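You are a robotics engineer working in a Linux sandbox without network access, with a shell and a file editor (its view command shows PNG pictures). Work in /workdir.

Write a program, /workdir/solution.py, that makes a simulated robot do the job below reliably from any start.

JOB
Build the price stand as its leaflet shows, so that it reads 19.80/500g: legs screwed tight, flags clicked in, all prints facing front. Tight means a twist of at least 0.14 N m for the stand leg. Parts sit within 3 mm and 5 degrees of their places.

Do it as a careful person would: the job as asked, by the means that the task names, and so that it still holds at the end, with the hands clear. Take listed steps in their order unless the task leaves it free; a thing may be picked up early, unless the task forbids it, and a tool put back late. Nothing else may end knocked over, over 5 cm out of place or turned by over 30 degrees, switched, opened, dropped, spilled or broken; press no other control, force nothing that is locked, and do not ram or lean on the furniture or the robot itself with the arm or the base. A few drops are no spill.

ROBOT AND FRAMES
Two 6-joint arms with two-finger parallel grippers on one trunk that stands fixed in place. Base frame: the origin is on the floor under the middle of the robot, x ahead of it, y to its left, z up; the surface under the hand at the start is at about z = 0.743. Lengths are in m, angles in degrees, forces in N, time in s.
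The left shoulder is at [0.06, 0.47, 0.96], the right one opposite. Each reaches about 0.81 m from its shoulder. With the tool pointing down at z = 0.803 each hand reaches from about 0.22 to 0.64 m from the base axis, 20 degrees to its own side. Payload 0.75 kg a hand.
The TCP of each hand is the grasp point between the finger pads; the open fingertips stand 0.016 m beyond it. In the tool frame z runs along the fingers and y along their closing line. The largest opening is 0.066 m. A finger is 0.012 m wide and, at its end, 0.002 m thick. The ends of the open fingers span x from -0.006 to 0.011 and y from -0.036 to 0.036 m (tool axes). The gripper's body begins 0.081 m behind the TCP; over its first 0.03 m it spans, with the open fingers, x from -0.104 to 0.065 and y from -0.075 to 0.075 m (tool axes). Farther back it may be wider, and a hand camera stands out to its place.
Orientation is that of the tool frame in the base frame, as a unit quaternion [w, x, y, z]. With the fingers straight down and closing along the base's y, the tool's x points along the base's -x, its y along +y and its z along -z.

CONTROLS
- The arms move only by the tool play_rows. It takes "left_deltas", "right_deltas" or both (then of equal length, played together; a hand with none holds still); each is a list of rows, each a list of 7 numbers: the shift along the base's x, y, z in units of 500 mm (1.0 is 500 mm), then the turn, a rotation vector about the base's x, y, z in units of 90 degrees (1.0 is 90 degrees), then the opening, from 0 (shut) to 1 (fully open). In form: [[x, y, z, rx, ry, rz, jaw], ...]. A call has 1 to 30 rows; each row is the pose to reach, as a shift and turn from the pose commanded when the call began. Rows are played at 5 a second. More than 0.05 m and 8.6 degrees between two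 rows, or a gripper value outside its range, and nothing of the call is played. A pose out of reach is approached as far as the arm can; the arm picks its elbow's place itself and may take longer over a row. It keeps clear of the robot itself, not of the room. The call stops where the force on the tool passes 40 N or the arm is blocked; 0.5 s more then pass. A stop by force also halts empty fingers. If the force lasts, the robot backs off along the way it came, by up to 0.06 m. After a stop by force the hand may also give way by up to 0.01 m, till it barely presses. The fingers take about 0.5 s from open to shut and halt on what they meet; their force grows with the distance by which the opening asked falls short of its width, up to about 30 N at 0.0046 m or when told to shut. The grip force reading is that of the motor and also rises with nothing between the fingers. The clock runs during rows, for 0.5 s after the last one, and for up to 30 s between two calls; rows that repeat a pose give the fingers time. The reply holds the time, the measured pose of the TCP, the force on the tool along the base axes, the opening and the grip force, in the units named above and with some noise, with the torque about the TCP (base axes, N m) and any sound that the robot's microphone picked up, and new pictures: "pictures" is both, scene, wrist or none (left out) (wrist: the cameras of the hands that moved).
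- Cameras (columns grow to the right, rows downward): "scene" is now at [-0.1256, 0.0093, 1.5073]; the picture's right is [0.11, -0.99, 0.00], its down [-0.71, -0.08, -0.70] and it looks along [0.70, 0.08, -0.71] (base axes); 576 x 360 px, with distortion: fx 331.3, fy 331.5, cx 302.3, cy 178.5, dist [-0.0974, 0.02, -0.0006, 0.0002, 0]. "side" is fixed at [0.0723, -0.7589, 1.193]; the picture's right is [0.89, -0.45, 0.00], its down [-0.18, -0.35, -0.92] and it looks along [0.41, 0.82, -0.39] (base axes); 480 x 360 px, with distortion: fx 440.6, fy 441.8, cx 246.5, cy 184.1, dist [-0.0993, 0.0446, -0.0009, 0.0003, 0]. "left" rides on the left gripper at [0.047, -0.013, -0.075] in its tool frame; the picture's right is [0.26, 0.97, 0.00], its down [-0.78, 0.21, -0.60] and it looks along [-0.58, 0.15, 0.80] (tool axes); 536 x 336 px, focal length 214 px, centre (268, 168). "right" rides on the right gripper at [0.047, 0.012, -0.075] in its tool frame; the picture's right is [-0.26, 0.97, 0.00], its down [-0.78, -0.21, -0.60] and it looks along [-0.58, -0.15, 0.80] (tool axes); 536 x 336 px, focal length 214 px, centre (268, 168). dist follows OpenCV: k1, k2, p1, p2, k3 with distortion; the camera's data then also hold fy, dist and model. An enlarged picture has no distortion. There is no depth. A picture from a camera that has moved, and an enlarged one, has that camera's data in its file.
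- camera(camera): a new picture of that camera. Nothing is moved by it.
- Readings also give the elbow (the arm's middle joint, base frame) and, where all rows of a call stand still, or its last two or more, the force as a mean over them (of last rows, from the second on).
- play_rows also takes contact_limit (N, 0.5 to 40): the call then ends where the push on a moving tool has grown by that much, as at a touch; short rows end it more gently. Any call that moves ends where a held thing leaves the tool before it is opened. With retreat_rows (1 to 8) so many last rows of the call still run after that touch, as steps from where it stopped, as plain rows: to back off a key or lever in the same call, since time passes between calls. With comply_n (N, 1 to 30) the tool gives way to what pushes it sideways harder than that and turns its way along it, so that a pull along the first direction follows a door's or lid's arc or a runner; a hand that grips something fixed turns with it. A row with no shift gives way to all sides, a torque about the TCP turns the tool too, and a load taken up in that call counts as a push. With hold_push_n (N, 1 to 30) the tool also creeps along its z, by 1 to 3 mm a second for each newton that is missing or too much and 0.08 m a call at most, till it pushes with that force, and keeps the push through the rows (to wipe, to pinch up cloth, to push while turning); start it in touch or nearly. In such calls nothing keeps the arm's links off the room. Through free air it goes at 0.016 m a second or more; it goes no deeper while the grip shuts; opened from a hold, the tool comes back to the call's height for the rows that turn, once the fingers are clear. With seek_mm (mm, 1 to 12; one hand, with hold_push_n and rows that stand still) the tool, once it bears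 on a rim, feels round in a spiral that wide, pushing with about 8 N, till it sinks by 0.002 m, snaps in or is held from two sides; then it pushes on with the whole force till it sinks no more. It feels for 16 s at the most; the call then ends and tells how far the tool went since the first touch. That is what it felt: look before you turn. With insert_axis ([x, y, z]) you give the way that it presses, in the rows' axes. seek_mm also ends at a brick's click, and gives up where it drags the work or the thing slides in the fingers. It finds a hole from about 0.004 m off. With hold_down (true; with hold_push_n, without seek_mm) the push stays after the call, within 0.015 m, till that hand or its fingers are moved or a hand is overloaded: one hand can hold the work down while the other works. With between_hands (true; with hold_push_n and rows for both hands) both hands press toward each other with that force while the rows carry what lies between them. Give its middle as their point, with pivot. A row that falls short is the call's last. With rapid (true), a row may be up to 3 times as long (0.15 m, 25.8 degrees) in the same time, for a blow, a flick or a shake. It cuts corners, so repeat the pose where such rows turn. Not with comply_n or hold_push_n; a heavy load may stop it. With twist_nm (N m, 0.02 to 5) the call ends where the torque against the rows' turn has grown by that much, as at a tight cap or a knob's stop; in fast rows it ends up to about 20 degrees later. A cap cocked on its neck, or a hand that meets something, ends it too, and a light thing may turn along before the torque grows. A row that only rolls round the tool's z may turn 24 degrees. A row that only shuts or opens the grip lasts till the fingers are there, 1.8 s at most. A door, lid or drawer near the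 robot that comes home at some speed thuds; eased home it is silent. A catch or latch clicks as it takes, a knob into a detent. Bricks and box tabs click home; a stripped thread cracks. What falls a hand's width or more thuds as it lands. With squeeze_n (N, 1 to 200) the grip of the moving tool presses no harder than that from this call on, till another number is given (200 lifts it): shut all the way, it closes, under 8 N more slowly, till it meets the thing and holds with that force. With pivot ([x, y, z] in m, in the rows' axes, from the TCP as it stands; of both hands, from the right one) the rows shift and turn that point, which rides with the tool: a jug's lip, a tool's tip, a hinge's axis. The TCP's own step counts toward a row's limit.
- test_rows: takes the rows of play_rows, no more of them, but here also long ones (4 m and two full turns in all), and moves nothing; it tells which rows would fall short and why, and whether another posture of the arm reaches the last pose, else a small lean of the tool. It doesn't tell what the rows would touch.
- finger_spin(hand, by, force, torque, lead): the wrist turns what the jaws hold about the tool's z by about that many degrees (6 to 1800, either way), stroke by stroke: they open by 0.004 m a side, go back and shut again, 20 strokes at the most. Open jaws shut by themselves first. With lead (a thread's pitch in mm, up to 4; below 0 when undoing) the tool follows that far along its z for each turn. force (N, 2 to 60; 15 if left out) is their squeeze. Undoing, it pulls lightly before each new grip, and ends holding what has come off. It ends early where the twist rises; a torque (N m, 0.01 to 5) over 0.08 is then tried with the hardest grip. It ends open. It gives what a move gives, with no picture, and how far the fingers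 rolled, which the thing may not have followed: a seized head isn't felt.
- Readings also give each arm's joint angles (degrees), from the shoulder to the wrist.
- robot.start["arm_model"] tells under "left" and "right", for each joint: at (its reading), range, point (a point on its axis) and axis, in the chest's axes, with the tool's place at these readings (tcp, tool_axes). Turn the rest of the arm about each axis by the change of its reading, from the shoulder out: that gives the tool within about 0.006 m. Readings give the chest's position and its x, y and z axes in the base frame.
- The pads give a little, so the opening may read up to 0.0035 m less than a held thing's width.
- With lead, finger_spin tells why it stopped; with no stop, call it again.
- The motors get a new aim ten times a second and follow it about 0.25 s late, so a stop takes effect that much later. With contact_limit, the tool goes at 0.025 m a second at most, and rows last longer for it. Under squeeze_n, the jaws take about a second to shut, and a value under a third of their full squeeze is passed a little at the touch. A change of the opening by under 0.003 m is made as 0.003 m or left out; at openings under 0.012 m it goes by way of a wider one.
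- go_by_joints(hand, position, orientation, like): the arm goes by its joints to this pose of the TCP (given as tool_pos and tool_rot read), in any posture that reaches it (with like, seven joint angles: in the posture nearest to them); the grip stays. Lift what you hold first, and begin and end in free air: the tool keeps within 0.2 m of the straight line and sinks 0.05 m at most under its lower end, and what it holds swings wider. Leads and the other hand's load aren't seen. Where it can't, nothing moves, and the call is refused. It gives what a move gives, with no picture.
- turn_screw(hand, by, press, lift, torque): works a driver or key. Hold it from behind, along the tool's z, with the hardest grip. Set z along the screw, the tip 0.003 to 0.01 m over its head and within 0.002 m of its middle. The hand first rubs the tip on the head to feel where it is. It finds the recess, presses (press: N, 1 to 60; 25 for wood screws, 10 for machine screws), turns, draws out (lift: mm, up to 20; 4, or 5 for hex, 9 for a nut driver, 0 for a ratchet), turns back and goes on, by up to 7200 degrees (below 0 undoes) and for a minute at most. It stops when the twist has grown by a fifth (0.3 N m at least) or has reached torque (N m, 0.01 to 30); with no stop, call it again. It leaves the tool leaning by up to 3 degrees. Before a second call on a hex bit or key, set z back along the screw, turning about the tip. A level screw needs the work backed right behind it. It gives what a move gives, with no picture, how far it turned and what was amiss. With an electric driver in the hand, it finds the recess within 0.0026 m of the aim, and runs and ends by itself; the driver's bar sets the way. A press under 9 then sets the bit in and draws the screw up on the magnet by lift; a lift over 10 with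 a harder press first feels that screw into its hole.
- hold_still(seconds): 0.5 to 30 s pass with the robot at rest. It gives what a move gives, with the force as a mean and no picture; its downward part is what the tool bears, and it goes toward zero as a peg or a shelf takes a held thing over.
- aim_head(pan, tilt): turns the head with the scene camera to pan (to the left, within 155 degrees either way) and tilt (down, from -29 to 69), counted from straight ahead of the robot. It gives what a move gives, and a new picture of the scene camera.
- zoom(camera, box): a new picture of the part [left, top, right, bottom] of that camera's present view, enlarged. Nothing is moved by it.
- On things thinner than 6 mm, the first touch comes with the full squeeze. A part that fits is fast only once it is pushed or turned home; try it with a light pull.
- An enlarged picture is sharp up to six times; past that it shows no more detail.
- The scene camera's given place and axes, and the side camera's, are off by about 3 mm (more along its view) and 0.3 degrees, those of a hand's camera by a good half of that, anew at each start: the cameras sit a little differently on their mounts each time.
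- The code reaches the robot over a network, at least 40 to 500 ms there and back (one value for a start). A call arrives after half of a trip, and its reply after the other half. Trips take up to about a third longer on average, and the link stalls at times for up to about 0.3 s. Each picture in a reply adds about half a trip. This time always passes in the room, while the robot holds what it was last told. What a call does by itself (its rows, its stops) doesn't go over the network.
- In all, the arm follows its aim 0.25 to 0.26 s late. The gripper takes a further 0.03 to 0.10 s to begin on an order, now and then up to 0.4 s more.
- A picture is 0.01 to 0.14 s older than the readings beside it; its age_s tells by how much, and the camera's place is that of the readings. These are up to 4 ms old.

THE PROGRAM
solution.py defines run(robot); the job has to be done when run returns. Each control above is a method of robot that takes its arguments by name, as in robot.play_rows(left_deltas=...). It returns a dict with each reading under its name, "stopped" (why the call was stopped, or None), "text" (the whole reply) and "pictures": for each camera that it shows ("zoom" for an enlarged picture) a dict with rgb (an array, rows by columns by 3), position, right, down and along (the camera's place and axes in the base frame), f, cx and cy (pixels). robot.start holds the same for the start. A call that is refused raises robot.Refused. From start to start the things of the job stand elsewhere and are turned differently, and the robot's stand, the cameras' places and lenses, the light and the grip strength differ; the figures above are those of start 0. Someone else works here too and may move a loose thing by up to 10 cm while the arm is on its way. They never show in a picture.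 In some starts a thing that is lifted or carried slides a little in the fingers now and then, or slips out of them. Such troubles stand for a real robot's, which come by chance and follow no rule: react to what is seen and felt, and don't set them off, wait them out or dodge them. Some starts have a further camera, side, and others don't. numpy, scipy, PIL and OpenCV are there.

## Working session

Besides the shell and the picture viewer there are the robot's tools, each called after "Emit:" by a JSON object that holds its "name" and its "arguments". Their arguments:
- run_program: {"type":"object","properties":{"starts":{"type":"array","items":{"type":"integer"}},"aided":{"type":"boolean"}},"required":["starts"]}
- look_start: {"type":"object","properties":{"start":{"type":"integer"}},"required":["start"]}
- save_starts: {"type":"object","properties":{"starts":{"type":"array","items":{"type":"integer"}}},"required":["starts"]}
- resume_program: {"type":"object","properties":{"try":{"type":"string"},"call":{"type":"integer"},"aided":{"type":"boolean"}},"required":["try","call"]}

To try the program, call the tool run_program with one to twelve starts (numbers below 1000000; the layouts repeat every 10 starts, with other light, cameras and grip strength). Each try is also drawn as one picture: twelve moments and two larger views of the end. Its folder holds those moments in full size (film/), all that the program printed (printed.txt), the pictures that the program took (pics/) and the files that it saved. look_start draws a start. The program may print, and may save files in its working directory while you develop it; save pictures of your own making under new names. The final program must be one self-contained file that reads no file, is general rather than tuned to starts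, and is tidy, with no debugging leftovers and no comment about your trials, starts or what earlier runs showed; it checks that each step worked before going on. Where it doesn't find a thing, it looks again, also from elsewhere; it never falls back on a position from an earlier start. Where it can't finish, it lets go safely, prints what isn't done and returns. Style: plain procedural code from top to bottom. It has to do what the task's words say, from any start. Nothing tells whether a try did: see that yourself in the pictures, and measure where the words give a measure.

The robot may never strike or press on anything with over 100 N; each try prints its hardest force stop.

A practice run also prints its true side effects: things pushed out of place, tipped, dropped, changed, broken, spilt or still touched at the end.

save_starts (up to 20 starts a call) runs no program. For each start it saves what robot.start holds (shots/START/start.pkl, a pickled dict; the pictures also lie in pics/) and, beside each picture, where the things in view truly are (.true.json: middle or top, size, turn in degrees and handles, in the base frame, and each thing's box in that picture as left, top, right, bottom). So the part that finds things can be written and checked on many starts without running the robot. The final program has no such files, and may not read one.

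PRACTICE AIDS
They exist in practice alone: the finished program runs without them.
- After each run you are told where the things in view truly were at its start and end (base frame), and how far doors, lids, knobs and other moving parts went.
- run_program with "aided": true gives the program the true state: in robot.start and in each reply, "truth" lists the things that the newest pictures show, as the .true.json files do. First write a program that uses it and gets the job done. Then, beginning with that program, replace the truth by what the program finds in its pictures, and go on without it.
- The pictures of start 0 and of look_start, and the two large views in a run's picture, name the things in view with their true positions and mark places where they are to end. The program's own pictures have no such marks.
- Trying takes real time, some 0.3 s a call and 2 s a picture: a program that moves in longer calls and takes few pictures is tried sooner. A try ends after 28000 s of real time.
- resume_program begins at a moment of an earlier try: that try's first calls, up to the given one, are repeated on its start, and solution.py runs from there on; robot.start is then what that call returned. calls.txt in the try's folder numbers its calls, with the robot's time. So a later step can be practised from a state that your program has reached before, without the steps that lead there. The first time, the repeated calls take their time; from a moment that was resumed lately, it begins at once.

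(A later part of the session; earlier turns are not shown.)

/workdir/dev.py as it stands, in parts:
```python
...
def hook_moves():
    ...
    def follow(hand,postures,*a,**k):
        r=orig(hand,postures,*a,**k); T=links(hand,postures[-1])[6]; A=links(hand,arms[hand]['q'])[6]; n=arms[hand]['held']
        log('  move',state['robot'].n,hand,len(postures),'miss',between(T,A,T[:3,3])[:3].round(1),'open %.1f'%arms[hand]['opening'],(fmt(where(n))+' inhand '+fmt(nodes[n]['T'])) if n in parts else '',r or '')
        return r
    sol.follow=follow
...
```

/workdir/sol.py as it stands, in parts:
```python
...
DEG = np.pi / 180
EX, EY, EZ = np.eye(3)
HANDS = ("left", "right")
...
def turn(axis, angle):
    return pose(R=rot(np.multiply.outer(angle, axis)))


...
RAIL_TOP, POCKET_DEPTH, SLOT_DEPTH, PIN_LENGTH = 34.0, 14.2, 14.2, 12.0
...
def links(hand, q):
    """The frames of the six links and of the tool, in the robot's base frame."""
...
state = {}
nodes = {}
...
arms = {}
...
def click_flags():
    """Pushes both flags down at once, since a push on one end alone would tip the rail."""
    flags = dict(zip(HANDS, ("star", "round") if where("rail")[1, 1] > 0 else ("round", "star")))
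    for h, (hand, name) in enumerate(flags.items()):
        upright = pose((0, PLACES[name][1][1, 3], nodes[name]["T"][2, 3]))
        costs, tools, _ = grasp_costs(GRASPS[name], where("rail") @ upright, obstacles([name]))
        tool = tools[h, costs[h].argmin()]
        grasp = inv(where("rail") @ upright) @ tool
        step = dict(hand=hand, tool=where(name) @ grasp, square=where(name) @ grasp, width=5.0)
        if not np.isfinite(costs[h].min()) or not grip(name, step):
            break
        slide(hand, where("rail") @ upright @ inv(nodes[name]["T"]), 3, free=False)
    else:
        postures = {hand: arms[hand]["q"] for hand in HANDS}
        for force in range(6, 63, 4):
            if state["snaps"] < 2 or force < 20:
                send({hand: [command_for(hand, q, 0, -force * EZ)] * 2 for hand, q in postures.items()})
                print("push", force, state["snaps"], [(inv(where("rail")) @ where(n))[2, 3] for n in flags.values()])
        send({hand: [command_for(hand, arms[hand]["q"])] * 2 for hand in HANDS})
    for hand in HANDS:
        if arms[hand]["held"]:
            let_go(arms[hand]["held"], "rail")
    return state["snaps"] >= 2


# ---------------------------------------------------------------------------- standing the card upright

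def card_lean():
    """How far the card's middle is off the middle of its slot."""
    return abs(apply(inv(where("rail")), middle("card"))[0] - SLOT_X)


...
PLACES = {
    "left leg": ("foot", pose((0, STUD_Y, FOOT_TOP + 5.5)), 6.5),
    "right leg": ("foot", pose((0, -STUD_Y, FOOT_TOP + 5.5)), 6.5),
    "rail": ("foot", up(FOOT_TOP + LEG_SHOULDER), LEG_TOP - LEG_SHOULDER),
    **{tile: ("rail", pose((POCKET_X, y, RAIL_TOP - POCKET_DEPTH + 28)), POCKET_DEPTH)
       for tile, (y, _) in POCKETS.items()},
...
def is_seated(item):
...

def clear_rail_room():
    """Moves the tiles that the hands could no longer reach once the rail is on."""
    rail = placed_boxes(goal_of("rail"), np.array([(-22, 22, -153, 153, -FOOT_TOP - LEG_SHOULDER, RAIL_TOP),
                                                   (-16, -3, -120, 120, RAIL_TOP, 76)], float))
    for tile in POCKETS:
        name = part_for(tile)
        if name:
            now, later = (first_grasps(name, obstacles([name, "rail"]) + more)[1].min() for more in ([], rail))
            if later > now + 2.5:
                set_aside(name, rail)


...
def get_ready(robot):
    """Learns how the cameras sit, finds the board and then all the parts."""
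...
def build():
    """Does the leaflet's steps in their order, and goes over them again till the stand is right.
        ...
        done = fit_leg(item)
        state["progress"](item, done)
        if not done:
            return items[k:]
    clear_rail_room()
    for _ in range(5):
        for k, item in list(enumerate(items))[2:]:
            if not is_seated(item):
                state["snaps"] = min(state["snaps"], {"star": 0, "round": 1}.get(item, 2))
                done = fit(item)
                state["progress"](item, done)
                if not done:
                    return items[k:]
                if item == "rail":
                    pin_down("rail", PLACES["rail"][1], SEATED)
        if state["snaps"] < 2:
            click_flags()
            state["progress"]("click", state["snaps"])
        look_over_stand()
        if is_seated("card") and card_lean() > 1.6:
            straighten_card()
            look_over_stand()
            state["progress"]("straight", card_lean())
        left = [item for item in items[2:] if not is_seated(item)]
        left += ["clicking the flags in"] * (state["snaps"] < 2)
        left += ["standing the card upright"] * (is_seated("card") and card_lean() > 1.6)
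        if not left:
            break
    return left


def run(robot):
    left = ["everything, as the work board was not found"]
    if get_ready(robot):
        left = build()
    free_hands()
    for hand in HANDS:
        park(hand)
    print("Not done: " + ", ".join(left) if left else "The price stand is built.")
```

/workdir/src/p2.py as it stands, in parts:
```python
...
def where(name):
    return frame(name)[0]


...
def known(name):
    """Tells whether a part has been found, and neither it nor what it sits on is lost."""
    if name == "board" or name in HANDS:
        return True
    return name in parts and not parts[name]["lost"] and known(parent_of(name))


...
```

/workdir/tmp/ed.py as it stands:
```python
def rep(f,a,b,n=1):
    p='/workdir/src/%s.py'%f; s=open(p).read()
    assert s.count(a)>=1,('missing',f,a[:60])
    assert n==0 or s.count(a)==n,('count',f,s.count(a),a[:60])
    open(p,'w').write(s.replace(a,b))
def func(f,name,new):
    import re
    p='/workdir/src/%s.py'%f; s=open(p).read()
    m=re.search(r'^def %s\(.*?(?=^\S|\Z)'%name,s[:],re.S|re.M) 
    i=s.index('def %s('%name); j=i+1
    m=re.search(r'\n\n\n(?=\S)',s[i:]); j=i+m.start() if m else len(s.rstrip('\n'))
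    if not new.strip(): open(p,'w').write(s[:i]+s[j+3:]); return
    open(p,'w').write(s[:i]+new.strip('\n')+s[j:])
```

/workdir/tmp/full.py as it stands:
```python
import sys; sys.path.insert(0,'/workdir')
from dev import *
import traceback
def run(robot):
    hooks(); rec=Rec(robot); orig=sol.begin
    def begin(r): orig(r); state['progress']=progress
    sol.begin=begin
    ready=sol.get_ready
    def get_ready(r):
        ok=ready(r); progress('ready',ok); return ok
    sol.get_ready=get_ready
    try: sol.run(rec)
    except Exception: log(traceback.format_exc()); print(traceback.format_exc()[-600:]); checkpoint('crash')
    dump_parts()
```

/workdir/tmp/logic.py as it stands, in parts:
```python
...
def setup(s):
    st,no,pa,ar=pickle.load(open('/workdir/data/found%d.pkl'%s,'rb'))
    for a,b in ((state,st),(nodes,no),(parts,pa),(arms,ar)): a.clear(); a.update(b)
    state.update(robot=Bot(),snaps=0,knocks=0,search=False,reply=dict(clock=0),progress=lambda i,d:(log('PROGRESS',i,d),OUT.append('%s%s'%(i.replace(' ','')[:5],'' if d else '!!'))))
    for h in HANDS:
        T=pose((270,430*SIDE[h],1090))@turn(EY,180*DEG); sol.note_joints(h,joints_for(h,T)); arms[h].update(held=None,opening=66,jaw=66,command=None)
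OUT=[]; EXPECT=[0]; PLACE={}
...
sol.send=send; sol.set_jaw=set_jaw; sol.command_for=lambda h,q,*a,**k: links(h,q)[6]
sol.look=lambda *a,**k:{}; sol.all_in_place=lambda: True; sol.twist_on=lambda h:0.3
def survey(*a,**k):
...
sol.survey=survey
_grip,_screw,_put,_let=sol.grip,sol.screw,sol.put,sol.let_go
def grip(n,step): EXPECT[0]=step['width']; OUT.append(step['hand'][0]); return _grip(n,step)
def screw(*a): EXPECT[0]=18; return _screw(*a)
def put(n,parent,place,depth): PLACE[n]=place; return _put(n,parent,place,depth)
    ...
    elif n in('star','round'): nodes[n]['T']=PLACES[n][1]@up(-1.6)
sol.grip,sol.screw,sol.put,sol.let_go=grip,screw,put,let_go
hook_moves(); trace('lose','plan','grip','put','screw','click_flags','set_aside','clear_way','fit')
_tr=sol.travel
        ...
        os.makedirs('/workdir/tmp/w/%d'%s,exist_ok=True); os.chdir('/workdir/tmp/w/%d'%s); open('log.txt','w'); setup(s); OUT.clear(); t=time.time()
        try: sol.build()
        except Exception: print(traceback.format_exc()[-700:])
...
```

```bash
cd /workdir/tmp && grep -h "heard" ../runs/020*/log.txt | cut -c1-100 | sort | uniq -c | head -20; cat > c3.py <<'E'
from ed import *
rep('p7','''                state["snaps"] = min(state["snaps"], {"star": 0, "round": 1}.get(item, 2))
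''','')
rep('p7','''        if state["snaps"] < 2:
            click_flags()
            state["progress"]("click", state["snaps"])
''','''        clicked = clicked or click_flags()
        state["progress"]("click", clicked)
''')
rep('p7','''    clear_rail_room()
    for _ in range(5):''','''    clear_rail_room()
    clicked = False
    for _ in range(5):''')
rep('p7','''["clicking the flags in"] * (state["snaps"] < 2)''','''["clicking the flags in"] * (not clicked)''')
rep('p6','''    flags = dict(zip(HANDS, ("star", "round") if where("rail")[1, 1] > 0 else ("round", "star")))
''','''    flags = dict(zip(HANDS, ("star", "round") if where("rail")[1, 1] > 0 else ("round", "star")))
    knocks, pushed = state["knocks"], False
''')
rep('p6','''        postures = {hand: arms[hand]["q"] for hand in HANDS}
        for force in range(6, 63, 4):
            if state["snaps"] < 2 or force < 20:
''','''        postures, pushed = {hand: arms[hand]["q"] for hand in HANDS}, True
        for force in range(6, 63, 4):
            if (state["snaps"] < 2 or force < 20) and state["knocks"] < knocks + 2:
''')
rep('p6','''    return state["snaps"] >= 2

''','''    down = all(known(name) and nodes[name]["T"][2, 3] < RAIL_TOP + 1 for name in flags.values())
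    return pushed and (state["snaps"] >= 2 or down)

''')
rep('p7','''    if get_ready(robot):
        left = build()
''','''    try:
        if get_ready(robot):
            left = build()
    except robot.Refused as refusal:
        left = [f"the rest of the job, as the robot refused a move ({refusal})"]
''')
E
python3 c3.py; python3 - <<'E'
p='/workdir/tmp/logic.py'; s=open(p).read()
s=s.replace("arms[h].update(held=None,opening=66,jaw=66,command=None)","arms[h].update(held=None,opening=66,jaw=66,command=None,aim=None,trim=np.zeros(6)); nodes[h]['T']=np.eye(4)")
s=s.replace("sol.twist_on=lambda h:0.3","sol.tighten=lambda h,a:0.2 if EXPECT[0]==18 else 0.3")
s=s.replace("_grip,_screw,_put,_let=sol.grip,sol.screw,sol.put,sol.let_go","_grip,_screw,_put,_let=sol.grip,sol.wind,sol.put,sol.let_go")
s=s.replace("def grip(n,step): EXPECT[0]=step['width']; OUT.append(step['hand'][0]); return _grip(n,step)","def grip(n,step,*a): EXPECT[0]=step['width']; OUT.append(step['hand'][0]); return _grip(n,step,*a)")
s=s.replace("def screw(*a): EXPECT[0]=18; return _screw(*a)","def screw(*a): EXPECT[0]=a[2]['width']; r=_screw(*a); OUT.append('w%.1f'%r); return r")
s=s.replace("sol.grip,sol.screw,sol.put,sol.let_go=grip,screw,put,let_go","""sol.grip,sol.wind,sol.put,sol.let_go=grip,screw,put,let_go
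_click,_str=sol.click_flags,sol.straighten_card
def click():
    r=_click(); nodes['card']['T']=PLACES['card'][1]@turn(EY,3.3*DEG); return r
def straighten():
    n=state['robot'].n; _str()
    if state['robot'].n>n+3: nodes['card']['T']=PLACES['card'][1].copy()
sol.click_flags,sol.straighten_card=click,straighten""")
s=s.replace("'' if d else '!!'","'' if d or i=='straight' else '!!'").replace("try: sol.build()","try: OUT.append(str(sol.build()))")
open(p,'w').write(s)
p='/workdir/dev.py'; s=open(p).read()
s=s.replace("A=links(hand,arms[hand]['q'])[6]; n=arms[hand]['held']","A=links(hand,arms[hand]['q'])[6]; n=arms[hand]['held']; r0=r; r='' if r else 'STOPPED'")
s=s.replace("""if n in parts else '',r or '')
        return r""","""if n in parts else '','trim',arms[hand]['trim'][:3].round(1),r)
        return r0""")
s=s.replace("'screw','click_flags'","'wind','put_back','straighten_card','click_flags'")
open(p,'w').write(s)
E
cd ..; (timeout 560 ./py tmp/logic.py 30 31 32 33 34 > tmp/l1.txt 2>&1 &) ; sleep 2; timeout 550 ./py tmp/logic.py 35 36 37 38 39; sleep 5; cat tmp/l1.txt
```

```text
      1    TEXT 749 heard: snap
      1    TEXT 789 heard: snap
      1    TEXT 798 heard: snap
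      1    TEXT 800 heard: snap
      1    TEXT 985 heard: snap, snap
Traceback (most recent call last):
  File "/workdir/tmp/logic.py", line 60, in <module>
    try: OUT.append(str(sol.build()))
                        ~~~~~~~~~^^
  File "/workdir/sol.py", line 2412, in build
    left += ["standing the card upright"] * (is_seated("card") and card_lean() > 1.6)
            ~~~~~~~~~~~~~~~~~~~~~~~~~~~~~~^~~~~~~~~~~~~~~~~~~~~~~~~~~~~~~~~~~~~~~~~~~
TypeError: can't multiply sequence by non-int of type 'numpy.bool'

35 r l r w0.2 w0.3 leftl r w0.2 w0.3 right r r rail r yuan l l one r r r nine r point r eight r zero l r weigh r card l star r round l r click strai 30s
Traceback (most recent call last):
  File "/workdir/tmp/logic.py", line 60, in <module>
    try: OUT.append(str(sol.build()))
                        ~~~~~~~~~^^
  File "/workdir/sol.py", line 2412, in build
    left += ["standing the card upright"] * (is_seated("card") and card_lean() > 1.6)
            ~~~~~~~~~~~~~~~~~~~~~~~~~~~~~~^~~~~~~~~~~~~~~~~~~~~~~~~~~~~~~~~~~~~~~~~~~
TypeError: can't multiply sequence by non-int of type 'numpy.bool'

36 l w0.2 w0.3 leftl r w0.2 w0.3 right r rail r r yuan l one l nine r point l eight r r r zero l weigh r card l star r round l r click strai 28s
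Traceback (most recent call last):
  File "/workdir/tmp/logic.py", line 60, in <module>
    try: OUT.append(str(sol.build()))
                        ~~~~~~~~~^^
  File "/workdir/sol.py", line 2412, in build
    left += ["standing the card upright"] * (is_seated("card") and card_lean() > 1.6)
            ~~~~~~~~~~~~~~~~~~~~~~~~~~~~~~^~~~~~~~~~~~~~~~~~~~~~~~~~~~~~~~~~~~~~~~~~~
TypeError: can't multiply sequence by non-int of type 'numpy.bool'

37 l w0.2 w0.3 leftl r w0.2 w0.3 right r rail r yuan l one r nine r point l l eight r zero l r weigh r card l star r round l r click strai 16s
Traceback (most recent call last):
  File "/workdir/tmp/logic.py", line 60, in <module>
    try: OUT.append(str(sol.build()))
                        ~~~~~~~~~^^
  File "/workdir/sol.py", line 2412, in build
    left += ["standing the card upright"] * (is_seated("card") and card_lean() > 1.6)
            ~~~~~~~~~~~~~~~~~~~~~~~~~~~~~~^~~~~~~~~~~~~~~~~~~~~~~~~~~~~~~~~~~~~~~~~~~
TypeError: can't multiply sequence by non-int of type 'numpy.bool'

38 l l w0.2 w0.3 leftl r w0.2 w0.3 right r l l rail r l yuan l one l nine r l point l eight r r r zero l weigh l card l star r round l r click strai 40s
Traceback (most recent call last):
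  File "/workdir/tmp/logic.py", line 60, in <module>
    try: OUT.append(str(sol.build()))
                        ~~~~~~~~~^^
  File "/workdir/sol.py", line 2412, in build
    left += ["standing the card upright"] * (is_seated("card") and card_lean() > 1.6)
            ~~~~~~~~~~~~~~~~~~~~~~~~~~~~~~^~~~~~~~~~~~~~~~~~~~~~~~~~~~~~~~~~~~~~~~~~~
TypeError: can't multiply sequence by non-int of type 'numpy.bool'

39 l w0.2 w0.3 leftl r w0.2 w0.3 right l rail l yuan l one r nine r l point l eight r zero l weigh l card l star r round l r click strai 15s
Traceback (most recent call last):
  File "/workdir/tmp/logic.py", line 60, in <module>
    try: OUT.append(str(sol.build()))
                        ~~~~~~~~~^^
  File "/workdir/sol.py", line 2412, in build
    left += ["standing the card upright"] * (is_seated("card") and card_lean() > 1.6)
            ~~~~~~~~~~~~~~~~~~~~~~~~~~~~~~^~~~~~~~~~~~~~~~~~~~~~~~~~~~~~~~~~~~~~~~~~~
TypeError: can't multiply sequence by non-int of type 'numpy.bool'

30 l l w0.2 w0.3 leftl r w0.2 w0.3 right r rail r r r yuan r one r nine r point l r eight l r r zero l weigh r card l star r round l r click strai 30s
Traceback (most recent call last):
  File "/workdir/tmp/logic.py", line 60, in <module>
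    try: OUT.append(str(sol.build()))
                        ~~~~~~~~~^^
  File "/workdir/sol.py", line 2412, in build
    left += ["standing the card upright"] * (is_seated("card") and card_lean() > 1.6)
            ~~~~~~~~~~~~~~~~~~~~~~~~~~~~~~^~~~~~~~~~~~~~~~~~~~~~~~~~~~~~~~~~~~~~~~~~~
TypeError: can't multiply sequence by non-int of type 'numpy.bool'

31 l l w0.2 w0.3 leftl r r w0.2 w0.3 right r rail r l yuan l l l l one r nine r point l eight r zero l weigh r card l star r round l r click strai 41s
Traceback (most recent call last):
  File "/workdir/tmp/logic.py", line 60, in <module>
    try: OUT.append(str(sol.build()))
                        ~~~~~~~~~^^
  File "/workdir/sol.py", line 2412, in build
    left += ["standing the card upright"] * (is_seated("card") and card_lean() > 1.6)
            ~~~~~~~~~~~~~~~~~~~~~~~~~~~~~~^~~~~~~~~~~~~~~~~~~~~~~~~~~~~~~~~~~~~~~~~~~
TypeError: can't multiply sequence by non-int of type 'numpy.bool'

32 l l w0.2 w0.3 leftl r w0.2 w0.3 right l rail r yuan l one r r nine r point l l eight r zero l weigh l card l star r round l r click strai 17s
```

```bash
cd /workdir/tmp && cat > c4.py <<'E'
from ed import *
rep('p7','''        left = [item for item in items[2:] if not is_seated(item)]
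        left += ["clicking the flags in"] * (not clicked)
        left += ["standing the card upright"] * (is_seated("card") and card_lean() > 1.6)
''','''        checks = {item: is_seated(item) for item in items[2:]}
        checks["clicking the flags in"] = clicked
        checks["standing the card upright"] = known("card") and card_lean() <= MOST_LEAN
        left = [step for step, done in checks.items() if not done]
''')
rep('p7','card_lean() > 1.6:','card_lean() > MOST_LEAN:')
rep('p6','''def card_lean():''','''MOST_LEAN = 1.6


def card_lean():''')
E
python3 c4.py; cd ..; head -22 tmp/w/32/log.txt | cut -c1-220; tail -3 tmp/l1.txt | cut -c1-200
```

```text
# 0 t=0 fit left leg
## 0 t=0 plan leg 1 [-24.6  80.1  17.8  -0.1   0.   -0. ]
## 0 plan -> {hand=left tool=[-128.   138.6   22.7   69.2  159.6   -4. ] width=18 cost=9.81 target=[  45.   150.    13.9 -134.4    0.   119.7] final=False} cpu 0
>> 0 left leg leg 1 take left False 9.81
## 0 t=0 grip leg 1 {hand=left tool=[-128.   138.6   22.7   69.2  159.6   -4. ] width=18 cost=9.81 target=[  45.   150.    13.9 -134.4    0.   119.7] final=False} <function carry_out.<locals>.<lambda> at 0x7f65a89039c0>
  move 1 left 10 miss [0. 0. 0.] open 27.0  trim [0. 0. 0.] 
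  move 2 left 5 miss [ 0. -0.  0.] open 27.0  trim [ 0.  0. -0.] 
  move 3 left 3 miss [0. 0. 0.] open 27.0  trim [ 0. -0. -0.] 
## 3 grip -> True cpu 0
  move 4 left 6 miss [-0.  0.  0.] open 17.0 [-104.8  113.8   50.6 -106.    46.1   94.6] inhand [ -32.8    0.    11.  -127.2    0.1 -127.2] trim [ 0. -0. -0.] 
## 4 t=12 plan leg 1 [-24.6  80.1  17.8  -0.1   0.   -0. ]
## 4 plan -> {hand=left tool=[-128.   138.5   57.8   69.2  159.6   -4. ] width=18 cost=11.22 target=[  45.   150.    13.9 -134.4    0.   119.7] final=False} cpu 0
>> 4 left leg leg 1 held left False 11.22
## 4 t=12 put leg 1 board [  45.   150.    13.9 -134.4    0.   119.7] 0
  move 5 left 11 miss [-0. -0. -0.] open 17.0 [  45.2  149.9   34.  -134.4    0.   119.7] inhand [ -32.8    0.    11.  -127.2    0.1 -127.2] trim [0. 0. 0.] 
  move 6 left 4 miss [-0. -0.  0.] open 17.0 [  45.   150.    16.9 -134.4   -0.   119.7] inhand [ -32.8    0.    11.  -127.2    0.1 -127.2] trim [ 0. -0.  0.] 
  move 7 left 2 miss [0. 0. 0.] open 17.0 [  45.   150.    11.9 -134.4   -0.   119.7] inhand [ -32.8    0.    11.  -127.2    0.1 -127.2] trim [ 0. -0.  0.] 
  move 9 left 6 miss [ 0.  0. -0.] open 27.0  trim [ 0. -0.  0.] 
## 9 put -> True cpu 0
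## 9 t=25 plan leg 1 [-24.6  80.1  17.8  -0.1   0.   -0. ]
## 9 plan -> {hand=left tool=[   1.9  150.    17.4 -170.9    0.   -56.5] width=18 cost=4.16 target=[-24.6  80.1  17.8  -0.1   0.   -0. ] final=True} cpu 0
>> 9 left leg leg 1 take left True 4.16
TypeError: can't multiply sequence by non-int of type 'numpy.bool'

32 l l w0.2 w0.3 leftl r w0.2 w0.3 right l rail r yuan l one r r nine r point l l eight r zero l weigh l card l star r round l r click strai 17s
```

```bash
cd /workdir; pkill -f logic.py; (timeout 560 ./py tmp/logic.py 33 34 > tmp/l1.txt 2>&1 &) ; sleep 2; timeout 550 ./py tmp/d7.py 30 | tail -4; ./py tmp/logic.py 37; sleep 20; cat tmp/l1.txt
```

```text
left camera {'board': 0.9, 'rail': 0.86, 'foot': 0.9, 'card': 1.0, 'leg 0': 0.78, 'tile30 0': 1.0, 'tile30 4': 1.0, 'tile30 5': 1.0, 'tile30 6': 0.97, 'tile16': 0.97}
missing []
30 [('yuan', 0, 0), ('one', 0, 0), ('nine', 0, 1), ('point', 0, 0), ('eight', 0, 0), ('zero', 1, 1), ('weight', 0, 0), ('three', 0, 1), ('five', 0, 1), ('seven', 0, 1)] 34s
[ 3.57 -1.5  -3.46] [array([ 0.78,  0.28,  0.42, -1.4 , -2.13, -3.03]), array([ 0.76,  0.4 ,  0.24, -2.55, -1.03,  1.15])]
37 l w0.2 w0.3 leftl r w0.2 w0.3 right r rail r yuan l one r nine r point l l eight r zero l r weigh r card l star r round l r click strai [] 17s
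```

```bash
cd /workdir; cat tmp/l1.txt; ps aux | grep logic | head -3; grep -v move tmp/w/33/log.txt | tail -12 | cut -c1-220
```

```text
33 l w0.2 w0.3 leftl r w0.2 w0.3 right r rail r r r yuan l one r nine r point l l l eight r r r r zero l weigh r card l star r round l r click strai [] 74s
agent     6174  0.0  0.0   7696  3236 ?        S    04:59   0:00 timeout 560 ./py tmp/logic.py 33 34
agent     6207  0.0  0.0   4320  2648 ?        S    05:00   0:00 grep logic
# 222 t=732 click_flags
## 222 t=732 grip star {hand=left tool=[ -11.3  137.   226.3 -130.  -124.4    1.2] width=5.00}
## 226 grip -> True cpu 0
## 227 t=748 grip round {hand=right tool=[ -23.2 -134.7  228.6 -130.  -124.4    1.2] width=5.00}
## 230 grip -> True cpu 0
>> 232 push 6 1 [36.00 36.00]
>> 233 push 10 2 [36.00 36.00]
>> 234 push 14 3 [36.00 36.00]
>> 235 push 18 4 [36.00 36.00]
# 240 click_flags -> True cpu 0
PROGRESS click True
PROGRESS straight 2.3092638912203256e-14
```

```bash
cd /workdir; sleep 45; cat tmp/l1.txt; grep -E "plan ->|PROGRESS|FAILED" tmp/w/33/log.txt | sed -n 16,50p | cut -c1-200;  cp tmp/full.py solution.py
```

```text
33 l w0.2 w0.3 leftl r w0.2 w0.3 right r rail r r r yuan l one r nine r point l l l eight r r r r zero l weigh r card l star r round l r click strai [] 74s
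34 l w0.2 w0.3 leftl r r r w0.2 w0.3 right r l rail l yuan l one r r l nine r l point l eight r zero l weigh l card l star r round l r click strai [] 32s
PROGRESS yuan True
## 79 plan -> {hand=left tool=[-93.9 288.1  48.3 161.6  79.1   0.4] width=10.00 cost=0.00 target=[-24.5  70.8 109.8  -0.5   0.6  -2.5] final=True} cpu 0
## 84 plan -> {hand=left tool=[-93.8 288.   83.3 161.5  79.1   0.4] width=10.00 cost=3.00 target=[-24.5  70.8 109.8  -0.5   0.6  -2.5] final=True} cpu 0
PROGRESS one True
## 90 plan -> {hand=right tool=[-153.1 -154.3   58.5  120.3 -116.7   26.7] width=10.00 cost=0.78 target=[-25.9  36.8 110.   -0.5   0.6  -2.5] final=True} cpu 0
## 95 plan -> {hand=right tool=[-153.1 -154.3   93.6  120.4 -116.7   26.7] width=10.00 cost=3.18 target=[-25.9  36.8 110.   -0.5   0.6  -2.5] final=True} cpu 0
PROGRESS nine True
## 101 plan -> {hand=right tool=[ 116.3 -229.7   60.6 -122.7 -122.1  -10.8] width=10.00 cost=0.17 target=[-27.1   9.9 110.3  -0.5   0.6  -2.5] final=True} cpu 0
## 105 plan -> {hand=right tool=[ 116.3 -229.7   95.7 -122.7 -122.1  -10.8] width=10.00 cost=3.14 target=[-27.1   9.9 110.3  -0.5   0.6  -2.5] final=True} cpu 0
PROGRESS point True
## 111 plan -> {hand=left tool=[-205.5  142.8   10.  -179.6   -1.4   -1.2] width=30.00 cost=24.16 target=[ 60.  140.    5.  -35.2  84.9  35.2] final=False} cpu 5
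## 116 plan -> {hand=left tool=[-205.5  142.7   45.1 -179.6   -1.4   -1.2] width=30.00 cost=24.16 target=[ 60.  140.    5.  -35.2  84.9  35.2] final=False} cpu 5
## 121 plan -> {hand=left tool=[  78.3  159.8   17.7   60.1 -140.4   21.8] width=30.00 cost=16.10 target=[ 60. 140.  28.  -0.  -0. -90.] final=False} cpu 5
## 125 plan -> {hand=left tool=[  78.3  159.8   52.7   60.1 -140.4   21.8] width=30.00 cost=13.04 target=[-60. 150.  28.   0.   0.   0.] final=False} cpu 1
## 130 plan -> {hand=left tool=[ -60.   158.9   57.   110.4 -110.4   29.6] width=10.00 cost=0.88 target=[-28.3 -17.1 110.5  -0.5   0.6  -2.5] final=True} cpu 0
## 134 plan -> {hand=left tool=[ -59.9  158.9   92.1  110.4 -110.4   29.6] width=10.00 cost=3.38 target=[-28.3 -17.1 110.5  -0.5   0.6  -2.5] final=True} cpu 0
PROGRESS eight True
## 140 plan -> {hand=right tool=[ 195.4 -199.8   11.3 -175.3  -16.9  -31.1] width=30.00 cost=31.74 target=[  60.  -140.     5.  -100.8   41.8  100.8] final=False} cpu 5
## 145 plan -> {hand=right tool=[ 195.4 -199.8   46.3 -175.3  -16.9  -31.1] width=30.00 cost=30.12 target=[  60.  -140.     5.  -100.8   41.8  100.8] final=False} cpu 5
## 150 plan -> {hand=right tool=[  61.6 -141.6   21.   -68.9 -166.3   -0. ] width=30.00 cost=21.98 target=[  60.  -140.     5.    35.2   84.9  -35.2] final=False} cpu 5
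## 154 plan -> {hand=right tool=[  61.6 -141.6   56.    68.9  166.3    0. ] width=30.00 cost=21.79 target=[  60.  -140.     5.    35.2   84.9  -35.2] final=False} cpu 5
## 159 plan -> {hand=right tool=[  78.3 -159.8   17.7  -60.1 -140.4  -21.8] width=30.00 cost=10.42 target=[  60. -140.   28.    0.    0.   90.] final=False} cpu 1
## 163 plan -> {hand=right tool=[  78.3 -159.8   52.7  -60.1 -140.4  -21.8] width=30.00 cost=7.30 target=[  60. -140.   28.    0.    0.   90.] final=False} cpu 1
## 168 plan -> {hand=right tool=[  57.8 -140.    60.   180.    -0.     0. ] width=10.00 cost=0.06 target=[-29.8 -51.1 110.8  -0.5   0.6  -2.5] final=True} cpu 0
## 172 plan -> {hand=right tool=[  57.8 -140.    95.  -180.    -0.    -0. ] width=10.00 cost=3.00 target=[-29.8 -51.1 110.8  -0.5   0.6  -2.5] final=True} cpu 0
PROGRESS zero True
## 178 plan -> {hand=left tool=[  0.1 232.5  59.2 103.8 104.2 -36.9] width=10.00 cost=1.26 target=[-31.6 -92.  111.1  -0.5   0.6  -2.5] final=True} cpu 0
## 183 plan -> {hand=left tool=[  0.2 232.5  94.2 103.8 104.2 -36.9] width=10.00 cost=3.94 target=[-31.6 -92.  111.1  -0.5   0.6  -2.5] final=True} cpu 0
PROGRESS weight True
## 189 plan -> {hand=right tool=[139.8 -11.1 121.2 -88.8  90.9  49.1] width=5 cost=3.98 target=[-7.8  1.8 82.1 -0.5  0.6 -2.5] final=True} cpu 0
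## 194 plan -> {hand=right tool=[139.9 -11.1 156.2 -88.7  90.9  49.1] width=5 cost=4.45 target=[-7.8  1.8 82.1 -0.5  0.6 -2.5] final=True} cpu 0
PROGRESS card True
## 200 plan -> {hand=left tool=[-124.2   57.9  144.9 -127.2 -127.1    0.3] width=5 cost=0.00 target=[-12.6 138.3  97.3  -0.5   0.6  -2.5] final=True} cpu 0
## 205 plan -> {hand=left tool=[-124.2   57.9  179.9 -127.2 -127.1    0.3] width=5 cost=3.00 target=[-12.6 138.3  97.3  -0.5   0.6  -2.5] final=True} cpu 0
PROGRESS star True
```

```bash
cd /workdir && ls && cat solution.py && wc -l src/*.py
```

```text
__pycache__
ba.py
build.sh
data
dev.py
emu.py
ex.py
fing.py
fing2.py
fitgeo.py
fric.py
grip.py
kcal.py
kcal2.py
kin.py
mont.py
pics
py
rect.py
runs
shots
sol.py
solution.py
src
start0
tmp
vis.py
import sys; sys.path.insert(0,'/workdir')
from dev import *
import traceback
def run(robot):
    hooks(); rec=Rec(robot); orig=sol.begin
    def begin(r): orig(r); state['progress']=progress
    sol.begin=begin
    ready=sol.get_ready
    def get_ready(r):
        ok=ready(r); progress('ready',ok); return ok
    sol.get_ready=get_ready
    try: sol.run(rec)
    except Exception: log(traceback.format_exc()); print(traceback.format_exc()[-600:]); checkpoint('crash')
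    dump_parts()
   352 src/p1.py
   549 src/p2.py
   270 src/p3.py
   195 src/p4.py
   378 src/p5.py
   464 src/p6.py
   224 src/p7.py
  2432 total
```

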